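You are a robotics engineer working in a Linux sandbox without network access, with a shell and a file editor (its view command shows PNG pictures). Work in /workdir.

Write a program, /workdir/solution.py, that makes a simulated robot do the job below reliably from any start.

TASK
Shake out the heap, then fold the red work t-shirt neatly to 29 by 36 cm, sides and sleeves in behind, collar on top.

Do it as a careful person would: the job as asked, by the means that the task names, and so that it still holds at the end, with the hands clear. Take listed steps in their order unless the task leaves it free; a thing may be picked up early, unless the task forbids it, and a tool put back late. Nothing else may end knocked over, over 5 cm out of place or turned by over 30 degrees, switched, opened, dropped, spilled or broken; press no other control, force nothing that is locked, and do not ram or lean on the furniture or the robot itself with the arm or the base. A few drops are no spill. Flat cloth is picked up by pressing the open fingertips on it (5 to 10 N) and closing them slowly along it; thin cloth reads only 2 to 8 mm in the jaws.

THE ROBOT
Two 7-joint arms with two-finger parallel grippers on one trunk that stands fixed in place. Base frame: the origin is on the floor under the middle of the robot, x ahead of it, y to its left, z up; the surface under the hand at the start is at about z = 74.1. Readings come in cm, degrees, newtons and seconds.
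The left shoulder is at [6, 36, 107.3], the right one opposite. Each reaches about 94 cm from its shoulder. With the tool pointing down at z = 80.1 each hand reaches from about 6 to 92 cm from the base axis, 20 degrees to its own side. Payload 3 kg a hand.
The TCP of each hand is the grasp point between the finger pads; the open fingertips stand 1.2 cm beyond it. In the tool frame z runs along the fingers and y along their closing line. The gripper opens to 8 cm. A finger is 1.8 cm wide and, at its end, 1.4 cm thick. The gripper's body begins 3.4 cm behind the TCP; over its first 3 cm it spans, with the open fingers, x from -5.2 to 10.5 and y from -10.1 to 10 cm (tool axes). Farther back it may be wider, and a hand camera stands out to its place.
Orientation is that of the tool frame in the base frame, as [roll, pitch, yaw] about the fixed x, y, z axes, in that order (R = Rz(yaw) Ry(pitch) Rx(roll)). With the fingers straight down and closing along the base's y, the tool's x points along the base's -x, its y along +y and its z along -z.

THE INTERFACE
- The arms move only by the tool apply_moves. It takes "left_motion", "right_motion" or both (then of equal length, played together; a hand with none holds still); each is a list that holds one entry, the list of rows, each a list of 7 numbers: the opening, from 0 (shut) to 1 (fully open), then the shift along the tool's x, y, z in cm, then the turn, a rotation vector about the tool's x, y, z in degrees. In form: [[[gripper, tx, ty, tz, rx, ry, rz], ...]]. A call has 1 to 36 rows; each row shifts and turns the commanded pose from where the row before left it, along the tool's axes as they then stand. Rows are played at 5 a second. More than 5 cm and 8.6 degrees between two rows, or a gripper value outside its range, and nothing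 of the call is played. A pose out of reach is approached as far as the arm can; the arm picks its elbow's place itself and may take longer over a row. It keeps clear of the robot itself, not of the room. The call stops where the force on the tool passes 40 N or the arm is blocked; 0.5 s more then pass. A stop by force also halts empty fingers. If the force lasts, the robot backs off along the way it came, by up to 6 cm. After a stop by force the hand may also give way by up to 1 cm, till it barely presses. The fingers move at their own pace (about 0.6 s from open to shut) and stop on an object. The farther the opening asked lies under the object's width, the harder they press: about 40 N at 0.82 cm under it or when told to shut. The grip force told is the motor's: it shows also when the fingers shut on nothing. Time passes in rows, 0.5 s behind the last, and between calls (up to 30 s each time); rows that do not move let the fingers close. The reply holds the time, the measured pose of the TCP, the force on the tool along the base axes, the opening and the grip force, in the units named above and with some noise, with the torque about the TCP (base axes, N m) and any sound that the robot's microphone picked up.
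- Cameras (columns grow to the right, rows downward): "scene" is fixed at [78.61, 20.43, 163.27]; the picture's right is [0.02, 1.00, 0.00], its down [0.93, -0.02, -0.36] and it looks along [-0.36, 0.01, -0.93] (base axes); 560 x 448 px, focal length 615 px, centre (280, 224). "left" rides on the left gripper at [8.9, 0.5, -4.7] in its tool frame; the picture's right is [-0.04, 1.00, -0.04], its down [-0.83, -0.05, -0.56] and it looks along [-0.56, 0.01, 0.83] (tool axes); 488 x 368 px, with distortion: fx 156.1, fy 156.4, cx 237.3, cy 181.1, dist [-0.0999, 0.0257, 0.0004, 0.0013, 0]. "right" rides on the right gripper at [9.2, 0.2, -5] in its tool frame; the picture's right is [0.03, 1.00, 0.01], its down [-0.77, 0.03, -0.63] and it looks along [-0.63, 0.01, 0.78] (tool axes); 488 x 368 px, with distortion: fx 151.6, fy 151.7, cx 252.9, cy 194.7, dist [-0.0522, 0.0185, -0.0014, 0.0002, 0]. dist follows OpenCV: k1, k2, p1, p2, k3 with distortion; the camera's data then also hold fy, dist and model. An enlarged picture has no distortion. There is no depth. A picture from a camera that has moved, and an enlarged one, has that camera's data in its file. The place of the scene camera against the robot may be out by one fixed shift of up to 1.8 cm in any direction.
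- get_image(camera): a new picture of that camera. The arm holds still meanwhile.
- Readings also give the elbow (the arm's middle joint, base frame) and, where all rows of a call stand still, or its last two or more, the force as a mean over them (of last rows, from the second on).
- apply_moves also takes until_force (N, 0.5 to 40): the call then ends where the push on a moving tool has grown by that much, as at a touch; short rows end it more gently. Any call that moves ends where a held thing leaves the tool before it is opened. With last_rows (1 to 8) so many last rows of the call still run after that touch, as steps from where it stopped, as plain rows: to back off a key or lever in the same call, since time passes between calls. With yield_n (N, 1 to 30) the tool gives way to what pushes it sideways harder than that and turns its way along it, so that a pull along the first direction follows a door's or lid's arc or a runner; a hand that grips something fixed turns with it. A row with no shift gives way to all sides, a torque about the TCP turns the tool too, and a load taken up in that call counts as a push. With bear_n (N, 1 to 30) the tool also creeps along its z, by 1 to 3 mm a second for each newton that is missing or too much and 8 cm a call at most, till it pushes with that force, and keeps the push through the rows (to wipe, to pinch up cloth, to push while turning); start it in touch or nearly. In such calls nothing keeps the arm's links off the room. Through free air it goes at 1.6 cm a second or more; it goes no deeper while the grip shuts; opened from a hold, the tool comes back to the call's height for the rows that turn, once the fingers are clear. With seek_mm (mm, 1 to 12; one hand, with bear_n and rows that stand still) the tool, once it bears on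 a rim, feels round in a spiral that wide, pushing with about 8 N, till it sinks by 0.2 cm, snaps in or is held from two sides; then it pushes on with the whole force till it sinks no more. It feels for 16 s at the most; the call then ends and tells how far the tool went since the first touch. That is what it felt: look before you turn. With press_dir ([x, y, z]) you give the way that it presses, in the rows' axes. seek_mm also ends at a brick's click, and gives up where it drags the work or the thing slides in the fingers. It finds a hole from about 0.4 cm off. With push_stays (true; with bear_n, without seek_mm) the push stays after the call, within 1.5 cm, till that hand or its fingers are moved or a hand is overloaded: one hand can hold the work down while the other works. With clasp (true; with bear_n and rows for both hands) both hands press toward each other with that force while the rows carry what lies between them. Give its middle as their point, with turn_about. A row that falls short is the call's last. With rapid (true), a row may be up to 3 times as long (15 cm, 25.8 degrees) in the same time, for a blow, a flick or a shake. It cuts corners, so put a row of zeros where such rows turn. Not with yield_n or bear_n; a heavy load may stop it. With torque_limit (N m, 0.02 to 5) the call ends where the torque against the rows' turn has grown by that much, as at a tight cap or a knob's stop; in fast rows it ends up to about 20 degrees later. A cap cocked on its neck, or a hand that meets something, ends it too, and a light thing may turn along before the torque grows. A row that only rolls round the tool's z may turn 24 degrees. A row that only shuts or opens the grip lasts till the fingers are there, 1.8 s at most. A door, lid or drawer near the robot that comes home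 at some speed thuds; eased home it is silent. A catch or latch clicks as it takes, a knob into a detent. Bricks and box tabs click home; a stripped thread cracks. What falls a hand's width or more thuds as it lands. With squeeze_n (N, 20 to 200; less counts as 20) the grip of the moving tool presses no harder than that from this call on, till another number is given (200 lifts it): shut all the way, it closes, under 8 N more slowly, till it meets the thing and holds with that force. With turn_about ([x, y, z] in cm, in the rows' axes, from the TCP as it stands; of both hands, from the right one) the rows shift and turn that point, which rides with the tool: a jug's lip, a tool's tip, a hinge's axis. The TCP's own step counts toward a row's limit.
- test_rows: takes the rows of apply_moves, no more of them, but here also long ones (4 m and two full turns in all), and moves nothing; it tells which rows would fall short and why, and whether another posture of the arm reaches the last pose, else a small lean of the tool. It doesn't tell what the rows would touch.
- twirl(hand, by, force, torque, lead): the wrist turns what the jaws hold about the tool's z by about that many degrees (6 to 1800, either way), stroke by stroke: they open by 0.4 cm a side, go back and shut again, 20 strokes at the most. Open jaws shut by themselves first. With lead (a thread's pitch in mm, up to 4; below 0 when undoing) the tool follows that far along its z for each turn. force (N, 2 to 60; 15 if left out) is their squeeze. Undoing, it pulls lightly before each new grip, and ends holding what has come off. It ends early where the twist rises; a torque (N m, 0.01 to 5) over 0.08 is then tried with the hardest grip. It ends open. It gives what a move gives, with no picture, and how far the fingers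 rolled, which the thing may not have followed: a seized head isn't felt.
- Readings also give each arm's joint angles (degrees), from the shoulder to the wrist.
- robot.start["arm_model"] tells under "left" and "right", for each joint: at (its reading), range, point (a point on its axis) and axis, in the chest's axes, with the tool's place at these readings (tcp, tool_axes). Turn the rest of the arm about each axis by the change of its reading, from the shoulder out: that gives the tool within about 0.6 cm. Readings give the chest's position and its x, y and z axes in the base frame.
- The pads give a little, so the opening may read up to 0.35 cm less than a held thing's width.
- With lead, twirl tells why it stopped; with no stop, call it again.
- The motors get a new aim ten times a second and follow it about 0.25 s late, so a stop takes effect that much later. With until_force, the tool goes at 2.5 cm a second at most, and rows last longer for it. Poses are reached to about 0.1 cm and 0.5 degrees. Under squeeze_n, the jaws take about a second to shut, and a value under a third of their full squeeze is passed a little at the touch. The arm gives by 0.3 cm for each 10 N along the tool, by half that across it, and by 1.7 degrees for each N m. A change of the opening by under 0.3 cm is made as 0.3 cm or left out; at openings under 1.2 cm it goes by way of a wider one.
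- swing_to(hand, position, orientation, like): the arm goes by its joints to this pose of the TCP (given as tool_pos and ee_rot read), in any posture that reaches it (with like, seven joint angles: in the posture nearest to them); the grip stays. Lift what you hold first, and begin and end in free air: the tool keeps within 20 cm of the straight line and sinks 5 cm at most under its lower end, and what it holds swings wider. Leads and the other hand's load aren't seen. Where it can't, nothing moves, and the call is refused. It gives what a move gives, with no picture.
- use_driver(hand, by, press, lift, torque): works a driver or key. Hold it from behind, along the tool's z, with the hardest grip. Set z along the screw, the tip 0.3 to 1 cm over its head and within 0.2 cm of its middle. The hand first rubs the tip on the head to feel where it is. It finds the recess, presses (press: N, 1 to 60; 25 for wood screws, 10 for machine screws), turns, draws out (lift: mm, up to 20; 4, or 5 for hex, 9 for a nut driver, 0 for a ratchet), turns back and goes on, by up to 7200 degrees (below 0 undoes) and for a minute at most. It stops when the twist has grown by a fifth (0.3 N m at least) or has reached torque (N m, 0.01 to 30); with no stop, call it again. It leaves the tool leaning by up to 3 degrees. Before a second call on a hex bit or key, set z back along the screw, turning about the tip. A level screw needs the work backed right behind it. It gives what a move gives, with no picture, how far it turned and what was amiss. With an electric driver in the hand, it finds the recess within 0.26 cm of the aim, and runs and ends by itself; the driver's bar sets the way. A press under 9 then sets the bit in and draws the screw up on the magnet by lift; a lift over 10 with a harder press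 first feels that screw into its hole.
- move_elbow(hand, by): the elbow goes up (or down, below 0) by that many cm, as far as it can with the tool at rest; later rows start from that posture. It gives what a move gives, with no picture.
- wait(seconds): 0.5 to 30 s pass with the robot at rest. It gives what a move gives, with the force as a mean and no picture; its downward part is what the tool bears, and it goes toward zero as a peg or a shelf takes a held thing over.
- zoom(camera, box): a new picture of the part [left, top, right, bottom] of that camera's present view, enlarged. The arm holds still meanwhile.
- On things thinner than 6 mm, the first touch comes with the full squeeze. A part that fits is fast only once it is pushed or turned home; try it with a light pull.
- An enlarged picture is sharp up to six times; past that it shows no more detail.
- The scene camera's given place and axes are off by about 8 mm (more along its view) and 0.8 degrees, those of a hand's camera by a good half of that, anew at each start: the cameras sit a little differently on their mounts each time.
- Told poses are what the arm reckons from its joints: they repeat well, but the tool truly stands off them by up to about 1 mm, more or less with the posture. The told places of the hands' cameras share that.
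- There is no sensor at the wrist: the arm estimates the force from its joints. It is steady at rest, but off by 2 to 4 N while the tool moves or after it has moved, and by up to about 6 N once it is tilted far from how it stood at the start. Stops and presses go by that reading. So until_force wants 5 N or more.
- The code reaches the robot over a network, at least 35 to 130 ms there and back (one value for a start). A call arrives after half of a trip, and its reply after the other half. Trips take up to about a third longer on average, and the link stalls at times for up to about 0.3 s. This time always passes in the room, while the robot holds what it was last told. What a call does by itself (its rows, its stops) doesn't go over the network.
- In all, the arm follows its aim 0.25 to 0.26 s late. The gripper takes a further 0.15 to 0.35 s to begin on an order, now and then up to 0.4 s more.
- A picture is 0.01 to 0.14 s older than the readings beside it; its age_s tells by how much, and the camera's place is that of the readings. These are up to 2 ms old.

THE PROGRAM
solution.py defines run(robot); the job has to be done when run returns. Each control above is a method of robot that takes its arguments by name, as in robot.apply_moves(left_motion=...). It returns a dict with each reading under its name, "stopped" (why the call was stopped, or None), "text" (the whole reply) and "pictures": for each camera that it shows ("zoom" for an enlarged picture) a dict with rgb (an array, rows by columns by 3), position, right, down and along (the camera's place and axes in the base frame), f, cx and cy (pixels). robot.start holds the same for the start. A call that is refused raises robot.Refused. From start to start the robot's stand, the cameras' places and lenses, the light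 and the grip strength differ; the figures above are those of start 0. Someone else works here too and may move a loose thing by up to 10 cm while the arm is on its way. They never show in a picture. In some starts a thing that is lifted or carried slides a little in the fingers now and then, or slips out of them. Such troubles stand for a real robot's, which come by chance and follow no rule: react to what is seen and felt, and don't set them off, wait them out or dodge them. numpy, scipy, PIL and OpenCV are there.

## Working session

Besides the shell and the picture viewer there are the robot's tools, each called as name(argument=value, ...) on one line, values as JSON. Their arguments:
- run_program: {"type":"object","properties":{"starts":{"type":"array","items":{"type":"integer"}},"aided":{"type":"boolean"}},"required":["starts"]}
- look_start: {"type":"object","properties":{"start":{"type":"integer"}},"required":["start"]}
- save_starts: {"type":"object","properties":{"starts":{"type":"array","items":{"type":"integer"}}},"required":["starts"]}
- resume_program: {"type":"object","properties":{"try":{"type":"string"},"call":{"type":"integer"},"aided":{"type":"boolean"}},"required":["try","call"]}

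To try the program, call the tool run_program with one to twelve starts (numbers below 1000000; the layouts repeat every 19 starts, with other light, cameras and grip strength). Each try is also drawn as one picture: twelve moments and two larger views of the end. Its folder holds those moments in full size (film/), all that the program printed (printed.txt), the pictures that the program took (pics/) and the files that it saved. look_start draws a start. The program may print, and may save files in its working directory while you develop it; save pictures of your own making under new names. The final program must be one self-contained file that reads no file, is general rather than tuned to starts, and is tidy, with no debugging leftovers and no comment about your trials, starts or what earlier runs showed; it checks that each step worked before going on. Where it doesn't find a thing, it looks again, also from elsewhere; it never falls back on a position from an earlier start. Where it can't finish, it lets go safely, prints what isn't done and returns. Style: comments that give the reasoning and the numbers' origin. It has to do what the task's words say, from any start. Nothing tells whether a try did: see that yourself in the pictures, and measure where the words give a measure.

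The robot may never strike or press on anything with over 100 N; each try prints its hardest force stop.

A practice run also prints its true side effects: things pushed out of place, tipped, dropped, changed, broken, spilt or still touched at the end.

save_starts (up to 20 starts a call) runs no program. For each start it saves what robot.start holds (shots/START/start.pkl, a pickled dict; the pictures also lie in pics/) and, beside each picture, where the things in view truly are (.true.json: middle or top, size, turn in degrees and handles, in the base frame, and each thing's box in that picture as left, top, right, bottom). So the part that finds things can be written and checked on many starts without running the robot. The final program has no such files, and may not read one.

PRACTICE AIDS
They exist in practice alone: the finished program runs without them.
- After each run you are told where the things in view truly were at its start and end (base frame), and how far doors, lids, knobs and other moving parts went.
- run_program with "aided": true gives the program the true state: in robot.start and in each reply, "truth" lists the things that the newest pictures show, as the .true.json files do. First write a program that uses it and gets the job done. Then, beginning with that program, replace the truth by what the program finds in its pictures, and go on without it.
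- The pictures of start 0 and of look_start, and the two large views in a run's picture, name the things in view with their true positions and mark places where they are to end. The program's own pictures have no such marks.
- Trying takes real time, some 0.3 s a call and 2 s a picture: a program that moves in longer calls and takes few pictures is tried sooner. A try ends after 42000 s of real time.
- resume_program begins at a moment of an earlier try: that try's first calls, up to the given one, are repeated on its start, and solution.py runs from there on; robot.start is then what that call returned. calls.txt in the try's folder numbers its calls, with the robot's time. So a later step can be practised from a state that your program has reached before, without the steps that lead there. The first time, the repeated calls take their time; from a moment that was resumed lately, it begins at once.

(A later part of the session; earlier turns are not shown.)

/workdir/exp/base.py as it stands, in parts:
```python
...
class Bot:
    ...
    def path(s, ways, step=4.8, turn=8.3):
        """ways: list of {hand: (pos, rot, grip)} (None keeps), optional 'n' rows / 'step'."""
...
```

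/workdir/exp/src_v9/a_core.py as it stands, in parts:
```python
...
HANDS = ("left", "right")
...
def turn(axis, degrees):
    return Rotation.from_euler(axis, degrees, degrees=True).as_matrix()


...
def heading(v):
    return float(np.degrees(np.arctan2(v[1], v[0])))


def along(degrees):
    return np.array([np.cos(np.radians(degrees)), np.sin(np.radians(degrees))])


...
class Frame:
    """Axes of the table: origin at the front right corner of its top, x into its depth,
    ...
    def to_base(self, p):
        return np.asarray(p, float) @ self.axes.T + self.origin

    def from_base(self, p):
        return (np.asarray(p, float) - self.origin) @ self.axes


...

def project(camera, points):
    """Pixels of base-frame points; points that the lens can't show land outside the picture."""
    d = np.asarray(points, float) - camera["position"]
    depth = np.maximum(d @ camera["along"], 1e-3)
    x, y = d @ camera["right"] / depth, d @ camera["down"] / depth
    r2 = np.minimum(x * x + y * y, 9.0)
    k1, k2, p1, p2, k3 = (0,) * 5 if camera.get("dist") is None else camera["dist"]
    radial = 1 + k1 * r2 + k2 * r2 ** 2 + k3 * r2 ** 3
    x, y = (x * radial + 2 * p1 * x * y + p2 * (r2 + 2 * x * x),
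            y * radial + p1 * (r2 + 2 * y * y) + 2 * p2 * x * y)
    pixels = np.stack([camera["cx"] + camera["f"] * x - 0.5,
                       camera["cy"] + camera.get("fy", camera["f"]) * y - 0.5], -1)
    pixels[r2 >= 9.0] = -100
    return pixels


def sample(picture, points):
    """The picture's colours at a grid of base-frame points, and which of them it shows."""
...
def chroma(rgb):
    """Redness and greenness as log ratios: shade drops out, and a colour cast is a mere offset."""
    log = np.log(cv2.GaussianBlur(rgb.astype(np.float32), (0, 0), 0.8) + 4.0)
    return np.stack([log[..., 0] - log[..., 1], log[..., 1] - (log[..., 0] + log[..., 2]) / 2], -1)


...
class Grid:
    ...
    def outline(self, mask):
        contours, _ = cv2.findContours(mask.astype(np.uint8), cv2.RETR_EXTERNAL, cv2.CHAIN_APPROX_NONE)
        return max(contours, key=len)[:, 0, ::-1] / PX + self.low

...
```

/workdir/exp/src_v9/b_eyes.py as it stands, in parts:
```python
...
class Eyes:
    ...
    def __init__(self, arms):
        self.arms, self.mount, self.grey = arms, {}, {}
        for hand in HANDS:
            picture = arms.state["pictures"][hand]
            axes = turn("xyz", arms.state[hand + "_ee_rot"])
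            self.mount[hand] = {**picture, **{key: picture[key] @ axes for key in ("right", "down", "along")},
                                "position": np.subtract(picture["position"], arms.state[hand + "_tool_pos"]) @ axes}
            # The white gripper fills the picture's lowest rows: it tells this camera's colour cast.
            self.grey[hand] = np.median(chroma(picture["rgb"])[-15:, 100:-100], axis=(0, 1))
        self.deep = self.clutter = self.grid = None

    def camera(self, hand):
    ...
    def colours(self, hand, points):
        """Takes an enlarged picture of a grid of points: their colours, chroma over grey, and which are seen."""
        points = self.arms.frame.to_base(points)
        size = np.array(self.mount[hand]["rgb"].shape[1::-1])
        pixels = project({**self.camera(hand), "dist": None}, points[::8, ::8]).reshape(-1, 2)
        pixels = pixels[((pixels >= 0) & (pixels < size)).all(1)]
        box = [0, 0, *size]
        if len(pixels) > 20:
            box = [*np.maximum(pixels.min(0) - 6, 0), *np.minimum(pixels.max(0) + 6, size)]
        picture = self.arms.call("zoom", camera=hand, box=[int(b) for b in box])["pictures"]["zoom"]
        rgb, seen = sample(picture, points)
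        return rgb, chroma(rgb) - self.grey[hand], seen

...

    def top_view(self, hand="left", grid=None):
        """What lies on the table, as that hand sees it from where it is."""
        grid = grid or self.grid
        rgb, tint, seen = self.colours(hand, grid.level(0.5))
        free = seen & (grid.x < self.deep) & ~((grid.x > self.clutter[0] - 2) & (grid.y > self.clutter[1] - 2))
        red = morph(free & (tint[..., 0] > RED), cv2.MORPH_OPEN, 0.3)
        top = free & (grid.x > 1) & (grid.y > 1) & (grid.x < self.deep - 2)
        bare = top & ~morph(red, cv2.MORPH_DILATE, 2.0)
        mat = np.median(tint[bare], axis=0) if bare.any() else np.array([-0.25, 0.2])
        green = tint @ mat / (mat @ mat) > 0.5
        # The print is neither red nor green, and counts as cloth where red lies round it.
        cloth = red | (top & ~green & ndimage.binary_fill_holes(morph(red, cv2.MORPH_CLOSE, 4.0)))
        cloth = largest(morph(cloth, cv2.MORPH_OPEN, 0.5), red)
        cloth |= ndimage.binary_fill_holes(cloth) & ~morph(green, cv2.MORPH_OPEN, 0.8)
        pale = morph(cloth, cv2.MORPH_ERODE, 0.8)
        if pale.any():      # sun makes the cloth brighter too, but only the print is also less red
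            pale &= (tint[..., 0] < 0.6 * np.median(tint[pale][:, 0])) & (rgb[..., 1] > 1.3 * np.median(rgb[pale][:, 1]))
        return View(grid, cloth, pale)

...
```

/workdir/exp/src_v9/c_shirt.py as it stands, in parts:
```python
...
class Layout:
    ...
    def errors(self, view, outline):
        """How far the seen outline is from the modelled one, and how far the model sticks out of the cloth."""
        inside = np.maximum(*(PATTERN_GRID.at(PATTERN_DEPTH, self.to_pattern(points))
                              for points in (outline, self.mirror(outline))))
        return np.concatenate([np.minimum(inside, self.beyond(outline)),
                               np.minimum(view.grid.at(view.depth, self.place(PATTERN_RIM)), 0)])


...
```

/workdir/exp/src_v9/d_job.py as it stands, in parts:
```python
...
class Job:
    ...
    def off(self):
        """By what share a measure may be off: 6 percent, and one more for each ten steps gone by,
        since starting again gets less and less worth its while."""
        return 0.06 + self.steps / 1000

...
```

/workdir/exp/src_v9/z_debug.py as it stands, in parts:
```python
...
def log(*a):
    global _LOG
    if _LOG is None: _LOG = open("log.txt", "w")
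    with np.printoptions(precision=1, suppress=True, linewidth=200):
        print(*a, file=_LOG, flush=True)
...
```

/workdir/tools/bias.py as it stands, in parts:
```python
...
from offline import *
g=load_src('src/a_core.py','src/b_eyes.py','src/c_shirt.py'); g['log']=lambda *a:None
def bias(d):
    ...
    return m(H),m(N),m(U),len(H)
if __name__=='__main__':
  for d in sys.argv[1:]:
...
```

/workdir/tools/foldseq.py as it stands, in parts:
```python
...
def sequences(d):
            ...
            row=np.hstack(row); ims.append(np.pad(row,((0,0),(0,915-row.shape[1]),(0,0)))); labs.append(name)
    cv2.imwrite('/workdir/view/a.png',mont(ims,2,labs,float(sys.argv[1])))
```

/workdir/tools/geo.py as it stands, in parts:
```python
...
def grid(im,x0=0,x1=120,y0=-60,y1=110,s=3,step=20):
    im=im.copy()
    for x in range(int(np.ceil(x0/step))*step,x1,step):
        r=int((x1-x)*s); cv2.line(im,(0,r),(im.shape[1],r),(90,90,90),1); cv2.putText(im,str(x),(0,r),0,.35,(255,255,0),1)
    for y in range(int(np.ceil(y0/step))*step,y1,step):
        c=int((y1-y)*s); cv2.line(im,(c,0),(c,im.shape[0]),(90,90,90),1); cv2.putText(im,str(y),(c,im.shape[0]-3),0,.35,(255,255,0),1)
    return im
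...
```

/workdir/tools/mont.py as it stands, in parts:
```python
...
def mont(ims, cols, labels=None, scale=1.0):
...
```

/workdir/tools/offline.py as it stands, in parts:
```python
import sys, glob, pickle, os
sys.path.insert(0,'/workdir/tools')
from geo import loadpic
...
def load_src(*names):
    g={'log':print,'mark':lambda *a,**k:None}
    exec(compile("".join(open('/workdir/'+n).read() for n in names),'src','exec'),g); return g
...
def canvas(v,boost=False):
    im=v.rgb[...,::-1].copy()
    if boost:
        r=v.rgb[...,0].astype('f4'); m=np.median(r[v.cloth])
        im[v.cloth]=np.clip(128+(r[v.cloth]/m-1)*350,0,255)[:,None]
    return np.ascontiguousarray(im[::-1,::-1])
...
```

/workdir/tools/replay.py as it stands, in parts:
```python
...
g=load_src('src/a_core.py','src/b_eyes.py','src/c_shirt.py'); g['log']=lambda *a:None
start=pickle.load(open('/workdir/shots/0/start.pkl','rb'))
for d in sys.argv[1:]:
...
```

run_program(starts=[200,201,202,203,206,209,211,112,114,119,6,2], aided=true)

```text
start 200: the program ran to its end; ended at 60 s after 26 calls; force stops 0; side effects: none; picture: runs/021_start200/film.png
truly, at the start (base frame, cm): red work t-shirt middle [52.4, 36.6, 77.5], its own corners (two of the hem, then the upper outer ends) [[46.0, 41.0, 74.0], [51.5, 30.6, 74.8], [41.0, 39.4, 74.9], [61.8, 49.8, 73.7]], the middle of its top edge [57.1, 29.7, 73.9], 15% lying open
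truly, at the end (base frame, cm): red work t-shirt middle [52.4, 36.6, 77.5], its own corners (two of the hem, then the upper outer ends) [[46.0, 41.0, 74.0], [51.5, 30.6, 74.8], [41.0, 39.4, 74.9], [61.8, 49.8, 73.7]], the middle of its top edge [57.1, 29.7, 73.9], 15% lying open
real 43

start 201: the program ran to its end; ended at 60 s after 26 calls; force stops 0; side effects: none; picture: runs/021_start201/film.png
truly, at the start (base frame, cm): red work t-shirt middle [66.0, 22.7, 78.3], its own corners (two of the hem, then the upper outer ends) [[66.3, 32.0, 74.3], [67.7, 21.4, 74.1], [54.5, 32.1, 75.1], [72.7, 28.8, 74.0]], the middle of its top edge [61.7, 12.2, 74.4], 12% lying open
truly, at the end (base frame, cm): red work t-shirt middle [66.0, 22.7, 78.3], its own corners (two of the hem, then the upper outer ends) [[66.3, 32.0, 74.3], [67.7, 21.4, 74.1], [54.5, 32.1, 75.1], [72.7, 28.8, 74.0]], the middle of its top edge [61.7, 12.2, 74.4], 12% lying open
real 37

start 202: the program ran to its end; ended at 61 s after 26 calls; force stops 0; side effects: none; picture: runs/021_start202/film.png
truly, at the start (base frame, cm): red work t-shirt middle [67.7, 19.2, 77.5], its own corners (two of the hem, then the upper outer ends) [[68.5, 28.5, 73.5], [69.3, 17.8, 73.3], [56.7, 29.2, 74.3], [74.7, 24.9, 73.2]], the middle of its top edge [62.7, 8.9, 73.6], 12% lying open
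truly, at the end (base frame, cm): red work t-shirt middle [67.7, 19.2, 77.5], its own corners (two of the hem, then the upper outer ends) [[68.5, 28.5, 73.5], [69.3, 17.8, 73.3], [56.7, 29.2, 74.3], [74.7, 24.9, 73.2]], the middle of its top edge [62.7, 8.9, 73.6], 12% lying open
real 38

start 203: the program ran to its end; ended at 58 s after 26 calls; force stops 0; side effects: none; picture: runs/021_start203/film.png
truly, at the start (base frame, cm): red work t-shirt middle [56.9, 38.6, 77.0], its own corners (two of the hem, then the upper outer ends) [[58.2, 25.9, 73.8], [53.5, 35.9, 73.6], [66.9, 38.7, 73.7], [50.2, 27.9, 73.5]], the middle of its top edge [51.9, 51.2, 73.5], 15% lying open
truly, at the end (base frame, cm): red work t-shirt middle [56.9, 38.6, 77.0], its own corners (two of the hem, then the upper outer ends) [[58.2, 25.9, 73.8], [53.5, 35.9, 73.6], [66.9, 38.7, 73.7], [50.2, 27.9, 73.5]], the middle of its top edge [51.9, 51.2, 73.5], 15% lying open
real 42

start 206: the program ran to its end; ended at 56 s after 26 calls; force stops 0; side effects: none; picture: runs/021_start206/film.png
truly, at the start (base frame, cm): red work t-shirt middle [58.3, 38.4, 78.5], its own corners (two of the hem, then the upper outer ends) [[56.0, 47.5, 74.4], [60.3, 37.7, 74.3], [44.6, 44.3, 75.3], [63.0, 46.2, 74.2]], the middle of its top edge [57.0, 27.1, 74.5], 12% lying open
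truly, at the end (base frame, cm): red work t-shirt middle [58.3, 38.4, 78.5], its own corners (two of the hem, then the upper outer ends) [[56.0, 47.5, 74.4], [60.3, 37.7, 74.3], [44.6, 44.3, 75.3], [63.0, 46.2, 74.2]], the middle of its top edge [57.0, 27.1, 74.5], 12% lying open
real 41

start 209: the program ran to its end; ended at 60 s after 26 calls; force stops 0; side effects: none; picture: runs/021_start209/film.png
truly, at the start (base frame, cm): red work t-shirt middle [66.4, 26.1, 77.9], its own corners (two of the hem, then the upper outer ends) [[67.4, 33.2, 74.3], [67.1, 23.2, 74.3], [48.3, 28.9, 74.2], [73.8, 30.1, 74.2]], the middle of its top edge [60.5, 19.2, 74.3], 14% lying open
truly, at the end (base frame, cm): red work t-shirt middle [66.4, 26.1, 77.9], its own corners (two of the hem, then the upper outer ends) [[67.4, 33.2, 74.3], [67.1, 23.2, 74.3], [48.3, 28.9, 74.2], [73.8, 30.1, 74.2]], the middle of its top edge [60.5, 19.2, 74.3], 14% lying open
real 43

start 211: the program ran to its end; ended at 61 s after 26 calls; force stops 0; side effects: none; picture: runs/021_start211/film.png
truly, at the start (base frame, cm): red work t-shirt middle [69.9, 20.8, 78.2], its own corners (two of the hem, then the upper outer ends) [[70.5, 30.1, 74.2], [71.6, 19.5, 74.0], [58.7, 30.5, 75.0], [76.8, 26.7, 73.9]], the middle of its top edge [65.2, 10.4, 74.3], 12% lying open
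truly, at the end (base frame, cm): red work t-shirt middle [69.9, 20.8, 78.2], its own corners (two of the hem, then the upper outer ends) [[70.5, 30.1, 74.2], [71.6, 19.5, 74.0], [58.7, 30.5, 75.0], [76.8, 26.7, 73.9]], the middle of its top edge [65.2, 10.4, 74.3], 12% lying open
real 39

start 112: the program ran to its end; ended at 60 s after 26 calls; force stops 0; side effects: none; picture: runs/021_start112/film.png
truly, at the start (base frame, cm): red work t-shirt middle [63.7, 19.2, 78.4], its own corners (two of the hem, then the upper outer ends) [[61.0, 8.2, 74.9], [59.6, 19.2, 74.6], [74.8, 12.7, 75.8], [54.1, 12.0, 74.6]], the middle of its top edge [65.9, 30.0, 74.8], 13% lying open
truly, at the end (base frame, cm): red work t-shirt middle [63.7, 19.2, 78.4], its own corners (two of the hem, then the upper outer ends) [[61.0, 8.2, 74.9], [59.6, 19.2, 74.6], [74.8, 12.7, 75.8], [54.1, 12.0, 74.6]], the middle of its top edge [65.9, 30.0, 74.8], 13% lying open
real 43

start 114: the program ran to its end; ended at 62 s after 26 calls; force stops 0; side effects: none; picture: runs/021_start114/film.png
truly, at the start (base frame, cm): red work t-shirt middle [66.4, 26.1, 77.9], its own corners (two of the hem, then the upper outer ends) [[67.4, 33.2, 74.3], [67.1, 23.2, 74.3], [48.3, 28.9, 74.2], [73.8, 30.1, 74.2]], the middle of its top edge [60.5, 19.2, 74.3], 14% lying open
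truly, at the end (base frame, cm): red work t-shirt middle [66.4, 26.1, 77.9], its own corners (two of the hem, then the upper outer ends) [[67.4, 33.2, 74.3], [67.1, 23.2, 74.3], [48.3, 28.9, 74.2], [73.8, 30.1, 74.2]], the middle of its top edge [60.5, 19.2, 74.3], 14% lying open
real 41

start 119: the program ran to its end; ended at 59 s after 26 calls; force stops 0; side effects: none; picture: runs/021_start119/film.png
truly, at the start (base frame, cm): red work t-shirt middle [60.0, 32.1, 78.6], its own corners (two of the hem, then the upper outer ends) [[61.0, 40.0, 74.9], [64.6, 34.5, 75.0], [49.0, 41.7, 76.0], [68.0, 42.7, 74.9]], the middle of its top edge [60.0, 23.5, 75.2], 14% lying open
truly, at the end (base frame, cm): red work t-shirt middle [60.0, 32.1, 78.6], its own corners (two of the hem, then the upper outer ends) [[61.0, 40.0, 74.9], [64.6, 34.5, 75.0], [49.0, 41.7, 76.0], [68.0, 42.7, 74.9]], the middle of its top edge [60.0, 23.5, 75.2], 14% lying open
real 38

start 6: the program ran to its end; ended at 62 s after 26 calls; force stops 0; side effects: none; picture: runs/021_start6/film.png
truly, at the start (base frame, cm): red work t-shirt middle [62.4, 23.7, 77.1], its own corners (two of the hem, then the upper outer ends) [[65.8, 32.1, 73.4], [67.6, 21.2, 73.3], [52.7, 27.9, 74.0], [72.7, 28.7, 73.2]], the middle of its top edge [54.0, 10.8, 73.7], 14% lying open
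truly, at the end (base frame, cm): red work t-shirt middle [62.4, 23.7, 77.1], its own corners (two of the hem, then the upper outer ends) [[65.8, 32.1, 73.4], [67.6, 21.2, 73.3], [52.7, 27.9, 74.0], [72.7, 28.7, 73.2]], the middle of its top edge [54.0, 10.8, 73.7], 14% lying open
real 44

start 2: the program ran to its end; ended at 60 s after 26 calls; force stops 0; side effects: none; picture: runs/021_start2/film.png
truly, at the start (base frame, cm): red work t-shirt middle [69.9, 20.8, 78.2], its own corners (two of the hem, then the upper outer ends) [[70.5, 30.1, 74.2], [71.6, 19.5, 74.0], [58.7, 30.5, 75.0], [76.8, 26.7, 73.9]], the middle of its top edge [65.2, 10.4, 74.3], 12% lying open
truly, at the end (base frame, cm): red work t-shirt middle [69.9, 20.8, 78.2], its own corners (two of the hem, then the upper outer ends) [[70.5, 30.1, 74.2], [71.6, 19.5, 74.0], [58.7, 30.5, 75.0], [76.8, 26.7, 73.9]], the middle of its top edge [65.2, 10.4, 74.3], 12% lying open
real 38
```

```bash
cd /workdir && cat > tools/calib.py <<'E'
import sys; sys.path.insert(0,'/workdir/tools')
from offline import *
from scipy import optimize, ndimage
from scipy.spatial.transform import Rotation
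g=load_src('src/a_core.py','src/b_eyes.py'); globals().update({k:g[k] for k in ('sample','chroma','project','along','Frame','heading')})
np.set_printoptions(precision=2,suppress=True,linewidth=200)
def edge_points(pic,frame,deep,grey):
    st=np.arange(4,74,2.); z=0*st
    feet=np.concatenate([np.c_[z,st,z],np.c_[st,z,z],np.c_[z+deep,st,z]]); which=np.repeat([0,1,2],len(st))
    inward=np.array([[1,0,0],[0,1,0],[-1,0,0.]])[which]
    t=np.arange(-4,4.01,0.1)
    pts=feet[:,None]+t[None,:,None]*inward[:,None]
    rgb,seen=sample(pic,frame.to_base(pts))
    green=(chroma(rgb)-grey)[...,1]
    slope=ndimage.gaussian_filter1d(green,3,order=1)
    k=slope.argmax(1); ok=seen[:,10:-10].all(1)&(slope.max(1)>0.012)
    return pts[np.arange(len(k)),k][ok],which[ok]
def moved(pic,frame,pts,fix):
    A=np.stack([pic[k] for k in ('right','down','along')])@frame.axes
    o=frame.from_base(pic['position'])
    rays=Rotation.from_rotvec(fix[3:],degrees=True).apply((pts-o)@A.T)@A; o=o+fix[:3]@A
    return (o-rays*o[2]/rays[:,2:])[:,:2]
def solve(data,frame,deep):
    def res(p):
        n=np.array([along(p[9]),along(p[9]+90),along(p[9])]); off=p[6:9]+[0,0,deep]
        return np.concatenate([(moved(pic,frame,pts,p[:6])*n[w]).sum(1)-off[w] for pic,pts,w in data]+[np.tile(p[:6]*0.1,4)])
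    r=optimize.least_squares(res,np.zeros(10),loss='soft_l1',f_scale=0.1)
    r=optimize.least_squares(res,r.x,loss='cauchy',f_scale=0.1)
    return r.x,res(r.x)
if __name__=='__main__':
  P=np.array([[15,17,0],[36,43,0],[48,8,0],[48,62,0],[5,40,0.]])
  subsets=[(0,2,8),(0,1,8),(1,3,8),(3,4,8),(0,1,2,8),(1,2,5,8),(0,2,6,8),(0,4,8),(2,7,8)]
  E=[];B=[]
  for d in sys.argv[1:]:
    c=pickle.load(open(d+'/calib.pkl','rb')); frame=Frame(c['origin'],heading(c['axes'][:,0]))
    data=[(p,*edge_points(p,frame,c['deep'],c['grey']['left'])) for p in c['shots']]
    x,r=solve(data,frame,c['deep']); b=P[:,:2]-moved(c['shots'][-1],frame,P,x[:6]); B.append(b)
    print(d[-4:],[len(q[1]) for q in data],x,'med %.3f out %d'%(np.median(abs(r)),(abs(r)>0.3).sum()),'hem y %.1f neck y %.1f du %.1f'%(b[2,1],b[3,1],b[0,0]))
    E.append([P[:,:2]-moved(c['shots'][-1],frame,P,solve([data[i] for i in s],frame,c['deep'])[0][:6])-b for s in subsets])
  E=np.array(E); print('raw rms',np.sqrt((np.array(B)**2).mean((0,1))))
  for s,e in zip(subsets,E.swapaxes(0,1)): print(s,np.sqrt((e**2).mean((0,1))),abs(e).max().round(2))
  cv2.imwrite('view/a.png',mont([cv2.resize(p['rgb'][...,::-1],(488,368)) for p in c['shots']],3,[str(i) for i in range(9)],1))
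E
python tools/calib.py runs/021_*
```

```text
t112 [30, 24, 23, 40, 34, 9, 30, 11, 12] [ 0.07 -0.71 -1.04 -0.96 -0.5  -0.44  0.19  0.66 -0.32  0.28] med 0.071 out 23 hem y -0.6 neck y -0.9 du 0.5
t114 [39, 47, 34, 48, 40, 16, 31, 25, 56] [-0.04 -0.05  0.18  0.21 -0.56 -0.1  -0.24  1.24 -0.18 -0.45] med 0.043 out 21 hem y -1.0 neck y -0.7 du -0.4
t119 [57, 48, 36, 59, 42, 21, 42, 36, 60] [-0.01  0.21 -1.25 -0.42  0.12 -0.12 -0.25 -0.86  0.1   0.68] med 0.068 out 34 hem y 0.8 neck y -0.1 du 0.9
art2 [45, 45, 48, 63, 40, 20, 41, 34, 90] [-0.06  0.28 -0.43 -0.31  0.14 -0.05 -0.32 -1.26  0.37  0.62] med 0.057 out 15 hem y 0.4 neck y 0.1 du 0.7
t200 [57, 52, 39, 62, 43, 20, 36, 44, 69] [-0.25 -0.42 -0.12  0.06  0.19 -0.17  1.4  -0.39  1.17  0.63] med 0.068 out 54 hem y -0.1 neck y -0.2 du -0.6
t201 [63, 55, 50, 69, 49, 31, 56, 69, 67] [-0.01 -0.06 -0.39  0.1   0.27 -0.5   1.68 -1.5   1.9   1.39] med 0.062 out 47 hem y 0.4 neck y 0.0 du -0.4
t202 [50, 40, 36, 51, 44, 19, 38, 14, 31] [-0.49 -0.27  0.04 -0.1  -0.33  0.45 -0.7   0.5   0.16 -0.53] med 0.046 out 20 hem y -0.8 neck y -0.6 du 0.0
t203 [62, 54, 37, 63, 43, 31, 51, 69, 83] [-0.15  0.18  0.26 -0.22  0.15 -0.43 -0.05 -0.62  0.14  0.98] med 0.060 out 37 hem y -0.3 neck y -0.1 du 0.2
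t206 [60, 51, 45, 67, 46, 23, 49, 55, 105] [-0.21  0.09 -0.12 -0.1   0.55  0.05 -0.   -0.98 -0.06  0.38] med 0.057 out 40 hem y 0.8 neck y 0.5 du 0.3
t209 [59, 49, 37, 54, 43, 18, 34, 40, 48] [-0.14 -0.43  1.28 -0.08  0.35 -0.29  1.52 -0.36  0.08  0.95] med 0.065 out 28 hem y -0.4 neck y 0.5 du -0.6
t211 [39, 49, 38, 56, 40, 18, 39, 30, 47] [-0.14 -0.55  0.37 -0.7  -0.09  0.52 -0.15  0.47 -1.16  0.05] med 0.055 out 20 hem y -0.4 neck y 0.1 du 0.6
art6 [58, 44, 30, 66, 36, 15, 52, 65, 103] [-0.25  0.38  0.12 -0.19 -0.45 -0.3  -1.14  0.47 -0.29  0.13] med 0.045 out 16 hem y -1.1 neck y -0.9 du 0.5
raw rms [0.49 0.57]
(0, 2, 8) [0.96 1.02] 3.56
(0, 1, 8) [0.84 0.64] 2.65
(1, 3, 8) [1.01 0.85] 3.98
(3, 4, 8) [0.5  0.26] 1.23
(0, 1, 2, 8) [0.52 0.32] 1.4
(1, 2, 5, 8) [0.47 0.38] 1.56
(0, 2, 6, 8) [0.47 0.5 ] 2.66
(0, 4, 8) [0.59 0.42] 1.56
(2, 7, 8) [0.87 0.78] 2.89
```

View /workdir/view/a.png

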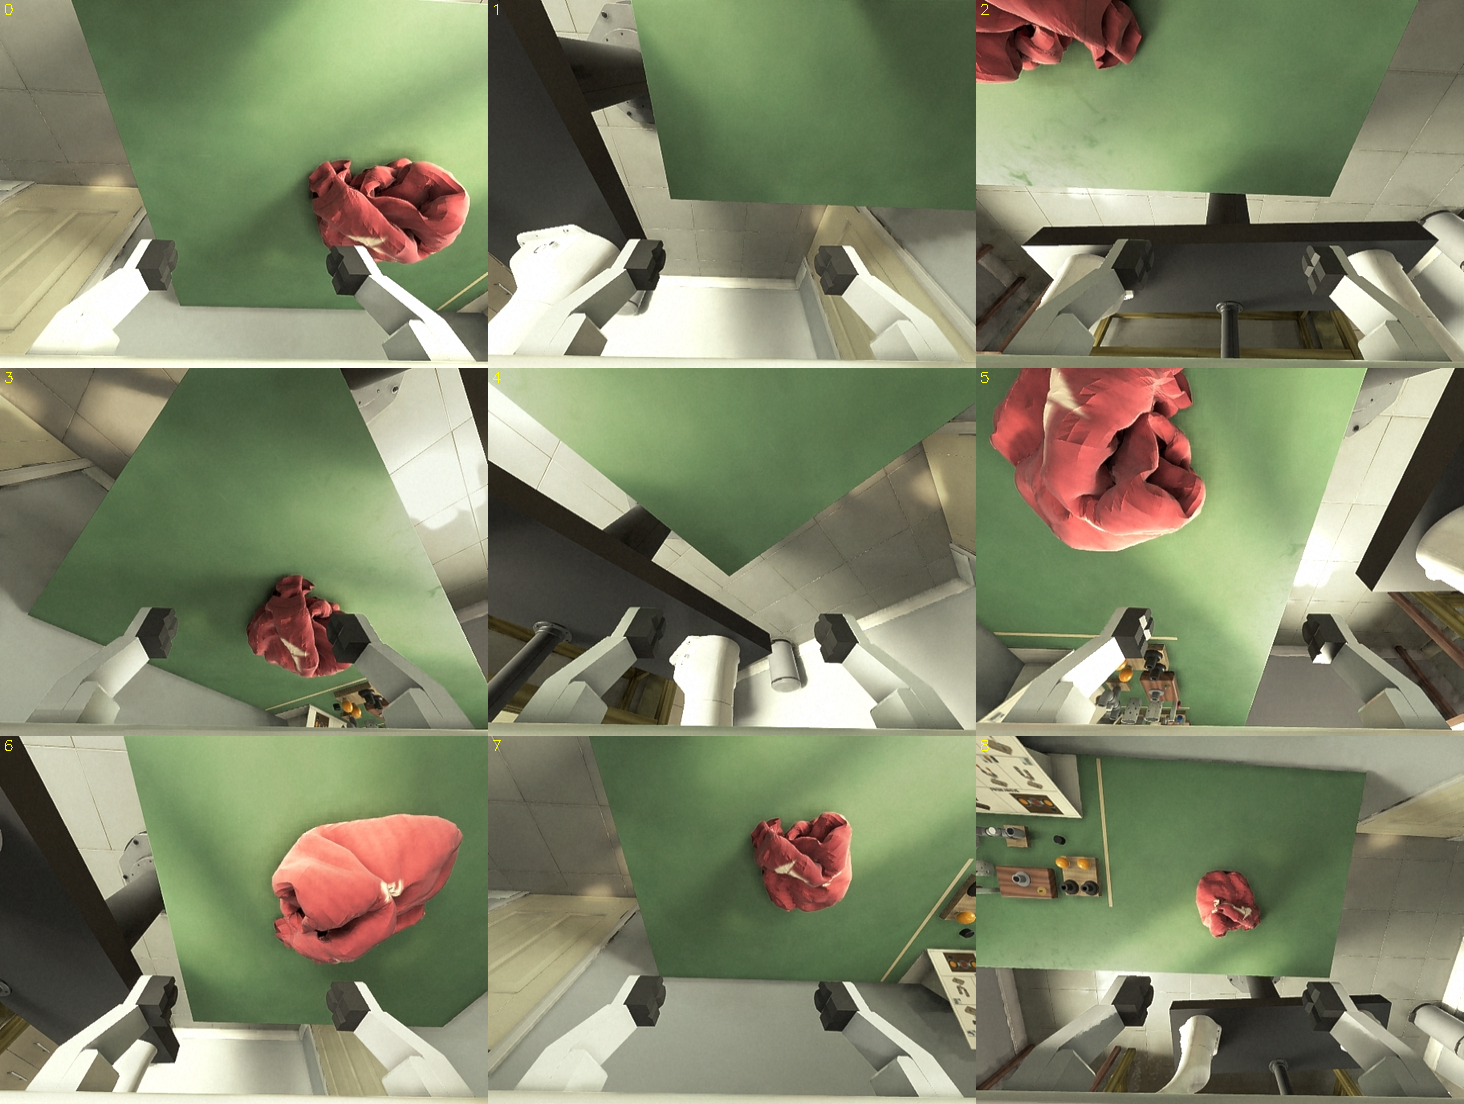

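```bash
cd /workdir && python - <<'E'
s=open('tools/calib.py').read()
s=s.replace("""    green=(chroma(rgb)-grey)[...,1]
    slope=ndimage.gaussian_filter1d(green,3,order=1)
    k=slope.argmax(1); ok=seen[:,10:-10].all(1)&(slope.max(1)>0.012)
""","""    green=(chroma(rgb)-grey)[...,1]
    rise=ndimage.gaussian_filter1d(green,10,order=1)
    sharp=np.linalg.norm(ndimage.gaussian_filter1d(rgb.astype(float),3,axis=1,order=1),axis=2)
    k=(rise*sharp).argmax(1); o=frame.from_base(pic['position'])
    ok=seen.all(1)&(rise.max(1)>0.002)&(np.linalg.norm(feet-o,axis=1)<FAR*o[2])
""").replace("def edge_points","FAR=float(os.environ.get('FAR',1.7))\ndef edge_points")
s=s.replace("+[np.tile(p[:6]*0.1,4)])","+[np.tile(p[:6]*0.05,PRI)])").replace("def solve","PRI=int(os.environ.get('PRI',30))\ndef solve")
s=s.replace("(0,4,8),(2,7,8)]","(0,4,8),(2,7,8),(1,2,3,8),(3,4,7,8),(0,2,3,4,8)]")
open('tools/calib.py','w').write(s)
E
python tools/calib.py runs/021_*; FAR=2.2 python tools/calib.py runs/021_* | tail -13
```

```text
t112 [32, 36, 36, 37, 40, 20, 23, 60, 105] [-0.   -0.5  -0.46 -0.07 -0.47 -0.15  0.29  0.94  0.54  0.21] med 0.034 out 53 hem y -0.7 neck y -0.8 du -0.4
t114 [18, 35, 40, 36, 40, 20, 22, 60, 105] [ 0.03 -0.05  0.17  0.16 -0.61 -0.24 -0.18  1.3   0.09 -0.33] med 0.030 out 28 hem y -1.1 neck y -0.8 du -0.4
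t119 [44, 37, 41, 40, 43, 21, 24, 62, 105] [-0.03  0.09 -1.19 -0.54  0.14 -0.08 -0.3  -0.77  0.32  0.61] med 0.055 out 47 hem y 0.8 neck y -0.0 du 0.9
art2 [25, 35, 41, 37, 40, 20, 23, 62, 105] [-0.04  0.26 -0.37 -0.27  0.15 -0.15 -0.29 -1.15  0.77  0.62] med 0.027 out 26 hem y 0.4 neck y 0.1 du 0.6
t200 [36, 36, 41, 39, 42, 21, 22, 68, 105] [-0.23 -0.33 -0.17  0.25  0.11 -0.03  1.43 -0.4   1.21  0.61] med 0.028 out 30 hem y -0.1 neck y -0.2 du -0.7
t201 [47, 39, 43, 46, 48, 23, 26, 97, 105] [-0.03 -0.02 -0.5   0.15  0.31 -0.45  1.61 -1.51  2.    1.33] med 0.030 out 46 hem y 0.5 neck y 0.1 du -0.4
t202 [47, 37, 41, 40, 44, 21, 24, 63, 105] [-0.49 -0.16 -0.08  0.03 -0.31  0.45 -0.73  0.43  0.44 -0.42] med 0.029 out 38 hem y -0.7 neck y -0.6 du -0.0
t203 [46, 39, 43, 46, 50, 23, 26, 97, 105] [-0.18  0.2   0.15 -0.16  0.16 -0.41 -0.13 -0.72  0.53  1.03] med 0.028 out 18 hem y -0.2 neck y -0.1 du 0.2
t206 [44, 36, 41, 40, 44, 21, 24, 61, 105] [-0.2   0.04 -0.06 -0.1   0.55  0.02  0.   -0.93 -0.25  0.44] med 0.028 out 29 hem y 0.7 neck y 0.5 du 0.2
t209 [45, 37, 41, 40, 44, 21, 24, 58, 105] [-0.1  -0.45  1.18 -0.19  0.28 -0.27  1.57 -0.43  0.38  1.06] med 0.037 out 16 hem y -0.4 neck y 0.4 du -0.4
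t211 [19, 36, 40, 38, 41, 20, 24, 62, 105] [-0.22 -0.42  0.15 -0.52 -0.01  0.58 -0.37  0.4  -0.59 -0.05] med 0.033 out 18 hem y -0.1 neck y 0.1 du 0.6
art6 [19, 34, 36, 33, 37, 18, 21, 61, 105] [-0.24  0.37  0.18 -0.16 -0.47 -0.3  -1.18  0.48 -0.17  0.09] med 0.024 out 26 hem y -1.2 neck y -0.9 du 0.5
raw rms [0.47 0.59]
(0, 2, 8) [0.21 0.2 ] 0.77
(0, 1, 8) [0.11 0.12] 0.4
(1, 3, 8) [0.15 0.15] 0.55
(3, 4, 8) [0.12 0.11] 0.41
(0, 1, 2, 8) [0.08 0.09] 0.36
(1, 2, 5, 8) [0.13 0.18] 0.7
(0, 2, 6, 8) [0.14 0.2 ] 0.71
(0, 4, 8) [0.14 0.11] 0.49
(2, 7, 8) [0.13 0.15] 0.41
(1, 2, 3, 8) [0.12 0.11] 0.45
(3, 4, 7, 8) [0.09 0.1 ] 0.44
(0, 2, 3, 4, 8) [0.08 0.05] 0.25
raw rms [0.47 0.58]
(0, 2, 8) [0.21 0.19] 0.74
(0, 1, 8) [0.1 0.1] 0.37
(1, 3, 8) [0.14 0.14] 0.49
(3, 4, 8) [0.11 0.1 ] 0.31
(0, 1, 2, 8) [0.08 0.08] 0.32
(1, 2, 5, 8) [0.14 0.18] 0.69
(0, 2, 6, 8) [0.14 0.19] 0.6
(0, 4, 8) [0.13 0.1 ] 0.46
(2, 7, 8) [0.13 0.16] 0.42
(1, 2, 3, 8) [0.12 0.1 ] 0.5
(3, 4, 7, 8) [0.08 0.1 ] 0.41
(0, 2, 3, 4, 8) [0.07 0.04] 0.2
```

```bash
cd /workdir && python - <<'E'
s=open('src/a_core.py').read()
s=s.replace('''def project(camera, points):''','''CAMERA_AXES = ("right", "down", "along")


def camera_axes(camera):
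    return np.stack([camera[key] for key in CAMERA_AXES])


def corrected(camera, error):
    """A camera's data, moved by an error of its mount: a shift and a turn, both in its own axes."""
    axes = camera_axes(camera)
    return {**camera, "position": camera["position"] + error[:3] @ axes,
            **dict(zip(CAMERA_AXES, turn("xyz", error[3:]).T @ axes))}


def project(camera, points):''',1)
open('src/a_core.py','w').write(s)
s=open('src/b_eyes.py').read()
s=s.replace('for key in ("right", "down", "along")','for key in CAMERA_AXES')
s=s.replace('''        self.deep = self.clutter = self.grid = None
''','''        self.errors = {hand: np.zeros(6) for hand in HANDS}
        self.picture = self.deep = self.clutter = self.grid = None
''')
s=s.replace('''        rgb, seen = sample(picture, points)
        return rgb, chroma''','''        self.picture = corrected(picture, self.errors[hand])
        rgb, seen = sample(self.picture, points)
        return rgb, chroma''')
s=s.replace('''    def top_view(self, hand="left", grid=None):''','''    def edge_rays(self):
        """Sights the table's front (0), right (1) and back (2) edge with the left camera.
        Returns the picture, rays in its axes to points on the edges, and the edge that each point is on."""
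        feet = np.array([[(0, s, 0), (s, 0, 0), (self.deep, s, 0)][edge] for edge in range(3) for s in range(4, 74, 2)])
        edges = np.repeat(range(3), len(feet) // 3)
        strips = feet[:, None] + np.arange(-4, 4, 0.1)[:, None] * np.array([[1, 0, 0], [0, 1, 0], [-1, 0, 0]])[edges, None]
        rgb, tint, seen = self.colours("left", strips)
        # Greenness tells the mat's edge from others, but only brightness is sharp enough to place it.
        rise = ndimage.gaussian_filter1d(tint[..., 1], 10, order=1)
        sharpness = np.linalg.norm(ndimage.gaussian_filter1d(rgb.astype(float), 3, axis=1, order=1), axis=2)
        rays = self.arms.frame.to_base(strips[range(len(feet)), (rise * sharpness).argmax(1)]) - self.picture["position"]
        good = seen.all(1) & (rise.max(1) > 0.002) & (np.linalg.norm(rays, axis=1) < -2 * rays[:, 2])   # 30 degrees steep
        return self.picture, rays[good] @ camera_axes(self.picture).T, edges[good]

    def calibrate(self, sightings):
        """The told mount of a camera is off by about 0.5 cm and 0.5 degrees, which shifts a top view by up to 1.5 cm:
        too much for a pinch at a corner. Finds the mount, and the table's axes, for which the edges coincide in all
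        the sightings. Returns whether they then do."""
        old = self.arms.frame

        def frame(parameters):
            return Frame(old.origin + [*parameters[6:8], 0], heading(old.axes[:, 0]) + parameters[8])

        def misses(parameters):
            for picture, rays, edges in sightings:
                camera = corrected(picture, parameters[:6])
                rays = rays @ camera_axes(camera)
                hits = camera["position"] + rays * (old.origin[2] - camera["position"][2]) / rays[:, 2:]
                x, y, _ = frame(parameters).from_base(hits).T
                yield from np.choose(edges, [x, y, x - self.deep - parameters[9]])

        # The errors are small. Many small terms keep the robust loss from discounting that.
        fit = optimize.least_squares(lambda parameters: [*misses(parameters), *np.tile(0.05 * parameters[:6], 30)],
                                     np.zeros(10), loss="soft_l1", f_scale=0.05).x
        left_over = np.abs(list(misses(fit)))
        log("  CALIB", np.round(fit, 2).tolist(), len(left_over), np.sum(left_over < 0.15))
        if np.sum(left_over < 0.15) < max(100, len(left_over) / 2):
            return False
        self.errors["left"], self.arms.frame, self.deep = fit[:6], frame(fit), self.deep + fit[9]
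        return True

    def top_view(self, hand="left", grid=None):''')
open('src/b_eyes.py','w').write(s)
E
cat > tools/t_calib.py <<'E'
import sys,time; sys.path.insert(0,'/workdir/tools')
import calib as C
from offline import *
g=load_src('src/a_core.py','src/b_eyes.py')
P=np.array([[15,17,0],[36,43,0],[48,8,0],[48,62,0],[5,40,0.]]); E=[]
start=pickle.load(open('/workdir/shots/0/start.pkl','rb'))
for d in sys.argv[1:]:
    c=pickle.load(open(d+'/calib.pkl','rb'))
    class R:
        class Refused(Exception): pass
        def zoom(s,**k): return dict(pictures=dict(zoom=s.pic))
    r=R(); r.start=start; a=g['Arms'](r); e=g['Eyes'](a); frame=a.frame=g['Frame'](c['origin'],g['heading'](c['axes'][:,0])); e.deep=c['deep']; e.grey=c['grey']
    S=[]
    for i in (8,0,1,2): r.pic=c['shots'][i]; S.append(e.edge_rays())
    t=time.time(); ok=e.calibrate(S); t=time.time()-t
    x,_=C.solve([(p,*C.edge_points(p,frame,c['deep'],c['grey']['left'])) for p in c['shots']],frame,c['deep'])
    E.append(C.moved(c['shots'][8],frame,P,e.errors['left'])-C.moved(c['shots'][8],frame,P,x[:6]))
    print(d[-4:],ok,'deep %.2f'%e.deep,'max diff %.2f'%abs(E[-1]).max(),'%.1fs'%t)
print(np.sqrt((np.array(E)**2).mean()))
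E
python tools/t_calib.py runs/021_*
```

```text
  CALIB [0.2, -0.67, -0.24, -0.17, -0.6, -0.33, 0.59, 1.01, 0.38, -0.07] 223 154
t112 True deep 77.93 max diff 0.26 0.0s
  CALIB [-0.03, -0.07, 0.43, 0.3, -0.59, -0.19, 0.04, 1.46, -0.32, 0.29] 216 170
t114 True deep 78.54 max diff 0.27 0.0s
  CALIB [0.19, -0.22, -0.73, -0.76, -0.03, -0.32, 0.09, -0.46, 0.92, 0.01] 246 161
t119 True deep 77.76 max diff 0.47 0.0s
  CALIB [-0.04, 0.17, -0.26, -0.33, 0.15, -0.07, -0.42, -0.98, 0.54, 0.86] 226 182
art2 True deep 78.36 max diff 0.07 0.0s
  CALIB [-0.14, -0.49, 0.1, 0.2, 0.05, -0.13, 1.62, 0.16, 0.73, -0.48] 236 190
t200 True deep 78.02 max diff 0.22 0.0s
  CALIB [0.07, -0.18, -0.11, 0.11, 0.2, -0.4, 1.63, -1.4, 1.29, -0.18] 252 200
t201 True deep 77.82 max diff 0.28 0.0s
  CALIB [-0.39, -0.31, 0.09, -0.08, -0.36, 0.32, -0.49, 0.61, -0.27, 0.94] 249 200
t202 True deep 78.19 max diff 0.16 0.0s
  CALIB [-0.13, 0.07, 0.37, -0.26, 0.13, -0.41, 0.06, -0.54, 1.05, 0.35] 252 215
t203 True deep 78.10 max diff 0.16 0.0s
  CALIB [-0.17, 0.0, 0.02, -0.09, 0.52, 0.0, 0.2, -0.86, 0.49, -0.24] 246 213
t206 True deep 78.01 max diff 0.08 0.0s
  CALIB [-0.13, -0.34, 1.04, -0.11, 0.31, -0.12, 1.43, -0.65, 0.96, -1.02] 246 216
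t209 True deep 78.98 max diff 0.19 0.0s
  CALIB [-0.13, -0.4, -0.07, -0.56, -0.1, 0.5, -0.41, 0.36, -0.0, -0.05] 218 181
t211 True deep 78.45 max diff 0.13 0.0s
  CALIB [-0.35, 0.38, 0.27, -0.05, -0.41, -0.08, -1.18, 0.71, -0.19, 1.06] 203 163
art6 True deep 78.31 max diff 0.15 0.0s
0.10608967213844049
```

```bash
cd /workdir && cat > tools/dents.py <<'E'
import sys; sys.path.insert(0,'/workdir/tools')
from foldseq import *
rows=[]
for d in sys.argv[1:]:
    for seq in sequences(d):
        v=seq[-1]; p=g['Packet'](v)
        if p.width>34.5: continue
        o=g['resample'](v.grid.outline(v.cloth),0.5); x,y=((o-p.origin)@p.axes.T).T
        hull=cv2.convexHull(o.astype('f4'))
        dent=np.array([cv2.pointPolygonTest(hull,tuple(map(float,q)),True) for q in o])
        rows.append((dent[y<0.8*p.length].max(),d[-3:]+' '+v.file.split('/')[-1][:3],p,canvas(v)[-240:-40,310:490]))
rows.sort(key=lambda r:r[0])
for r in rows: print('%.2f'%r[0],r[1],'%.1f x %.1f fill %.2f off %.1f'%(r[2].width,r[2].length,r[2].fill,(r[2].sides[1]-r[2].sides[-1])/2))
cv2.imwrite('/workdir/view/a.png',mont([r[3] for r in rows],9,['%s d%.1f f%.2f'%(r[1][:3],r[0],r[2].fill) for r in rows],1.2))
E
python tools/dents.py runs/014_* runs/018_* runs/019_* runs/020_*
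```

```text
0.27 104 v10 29.2 x 35.4 fill 0.94 off -0.1
0.33 202 v08 29.9 x 37.5 fill 0.95 off -1.3
0.35 302 v12 28.7 x 36.2 fill 0.93 off 1.7
0.36 101 v09 28.4 x 34.5 fill 0.94 off 0.6
0.39 306 v12 27.7 x 34.8 fill 0.94 off 3.5
0.41 304 v10 28.0 x 35.5 fill 0.93 off 1.5
0.41 301 v14 29.3 x 34.7 fill 0.92 off -0.2
0.41 103 v19 29.2 x 36.3 fill 0.94 off 1.4
0.44 300 v10 27.3 x 34.9 fill 0.93 off 3.1
0.45 114 v19 29.6 x 36.8 fill 0.95 off -0.4
0.46 308 v21 29.1 x 36.2 fill 0.95 off -1.7
0.46 118 v16 30.2 x 35.8 fill 0.93 off -1.0
0.46 208 v08 28.7 x 37.3 fill 0.94 off -1.0
0.49 309 v10 29.9 x 37.2 fill 0.94 off -0.4
0.50 109 v16 29.2 x 34.7 fill 0.95 off -1.4
0.55 210 v10 29.2 x 35.5 fill 0.93 off 1.7
0.56 204 v21 29.5 x 35.7 fill 0.94 off 0.2
0.57 113 v12 29.2 x 36.5 fill 0.93 off -2.3
0.58 305 v19 28.7 x 34.2 fill 0.94 off 0.6
0.61 200 v12 29.3 x 35.8 fill 0.93 off 1.0
0.62 300 v49 28.2 x 35.9 fill 0.91 off 2.9
0.63 310 v21 28.9 x 35.0 fill 0.94 off -0.4
0.63 205 v10 28.0 x 35.5 fill 0.92 off 0.8
0.64 100 v18 30.0 x 36.7 fill 0.93 off 0.5
0.64 t14 v11 28.9 x 36.4 fill 0.96 off -0.4
0.65 106 v19 28.4 x 35.0 fill 0.94 off 1.6
0.75 306 v20 29.1 x 34.2 fill 0.93 off 2.0
0.75 203 v25 29.2 x 35.5 fill 0.95 off 0.7
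0.75 rt9 v20 27.8 x 34.6 fill 0.95 off 1.7
0.77 rt6 v17 29.8 x 35.9 fill 0.92 off 0.6
0.80 108 v17 27.8 x 34.8 fill 0.94 off 0.5
0.82 115 v10 30.5 x 36.4 fill 0.91 off -2.2
0.85 211 v21 27.7 x 36.0 fill 0.92 off 1.5
0.89 110 v12 30.0 x 36.0 fill 0.95 off -1.2
0.91 116 v08 30.0 x 35.1 fill 0.95 off -2.1
1.13 311 v10 29.2 x 36.6 fill 0.92 off -0.3
1.17 209 v15 29.5 x 35.1 fill 0.93 off 1.5
1.44 211 v11 31.7 x 34.5 fill 0.90 off -0.7
1.53 303 v10 31.3 x 39.0 fill 0.83 off 0.6
1.54 307 v10 30.6 x 35.8 fill 0.90 off -0.1
1.61 300 v18 26.5 x 35.2 fill 0.93 off 3.6
1.74 303 v25 30.7 x 36.9 fill 0.85 off -0.2
1.81 203 v14 32.2 x 35.8 fill 0.89 off -1.4
1.88 308 v13 31.8 x 35.9 fill 0.89 off -2.7
```

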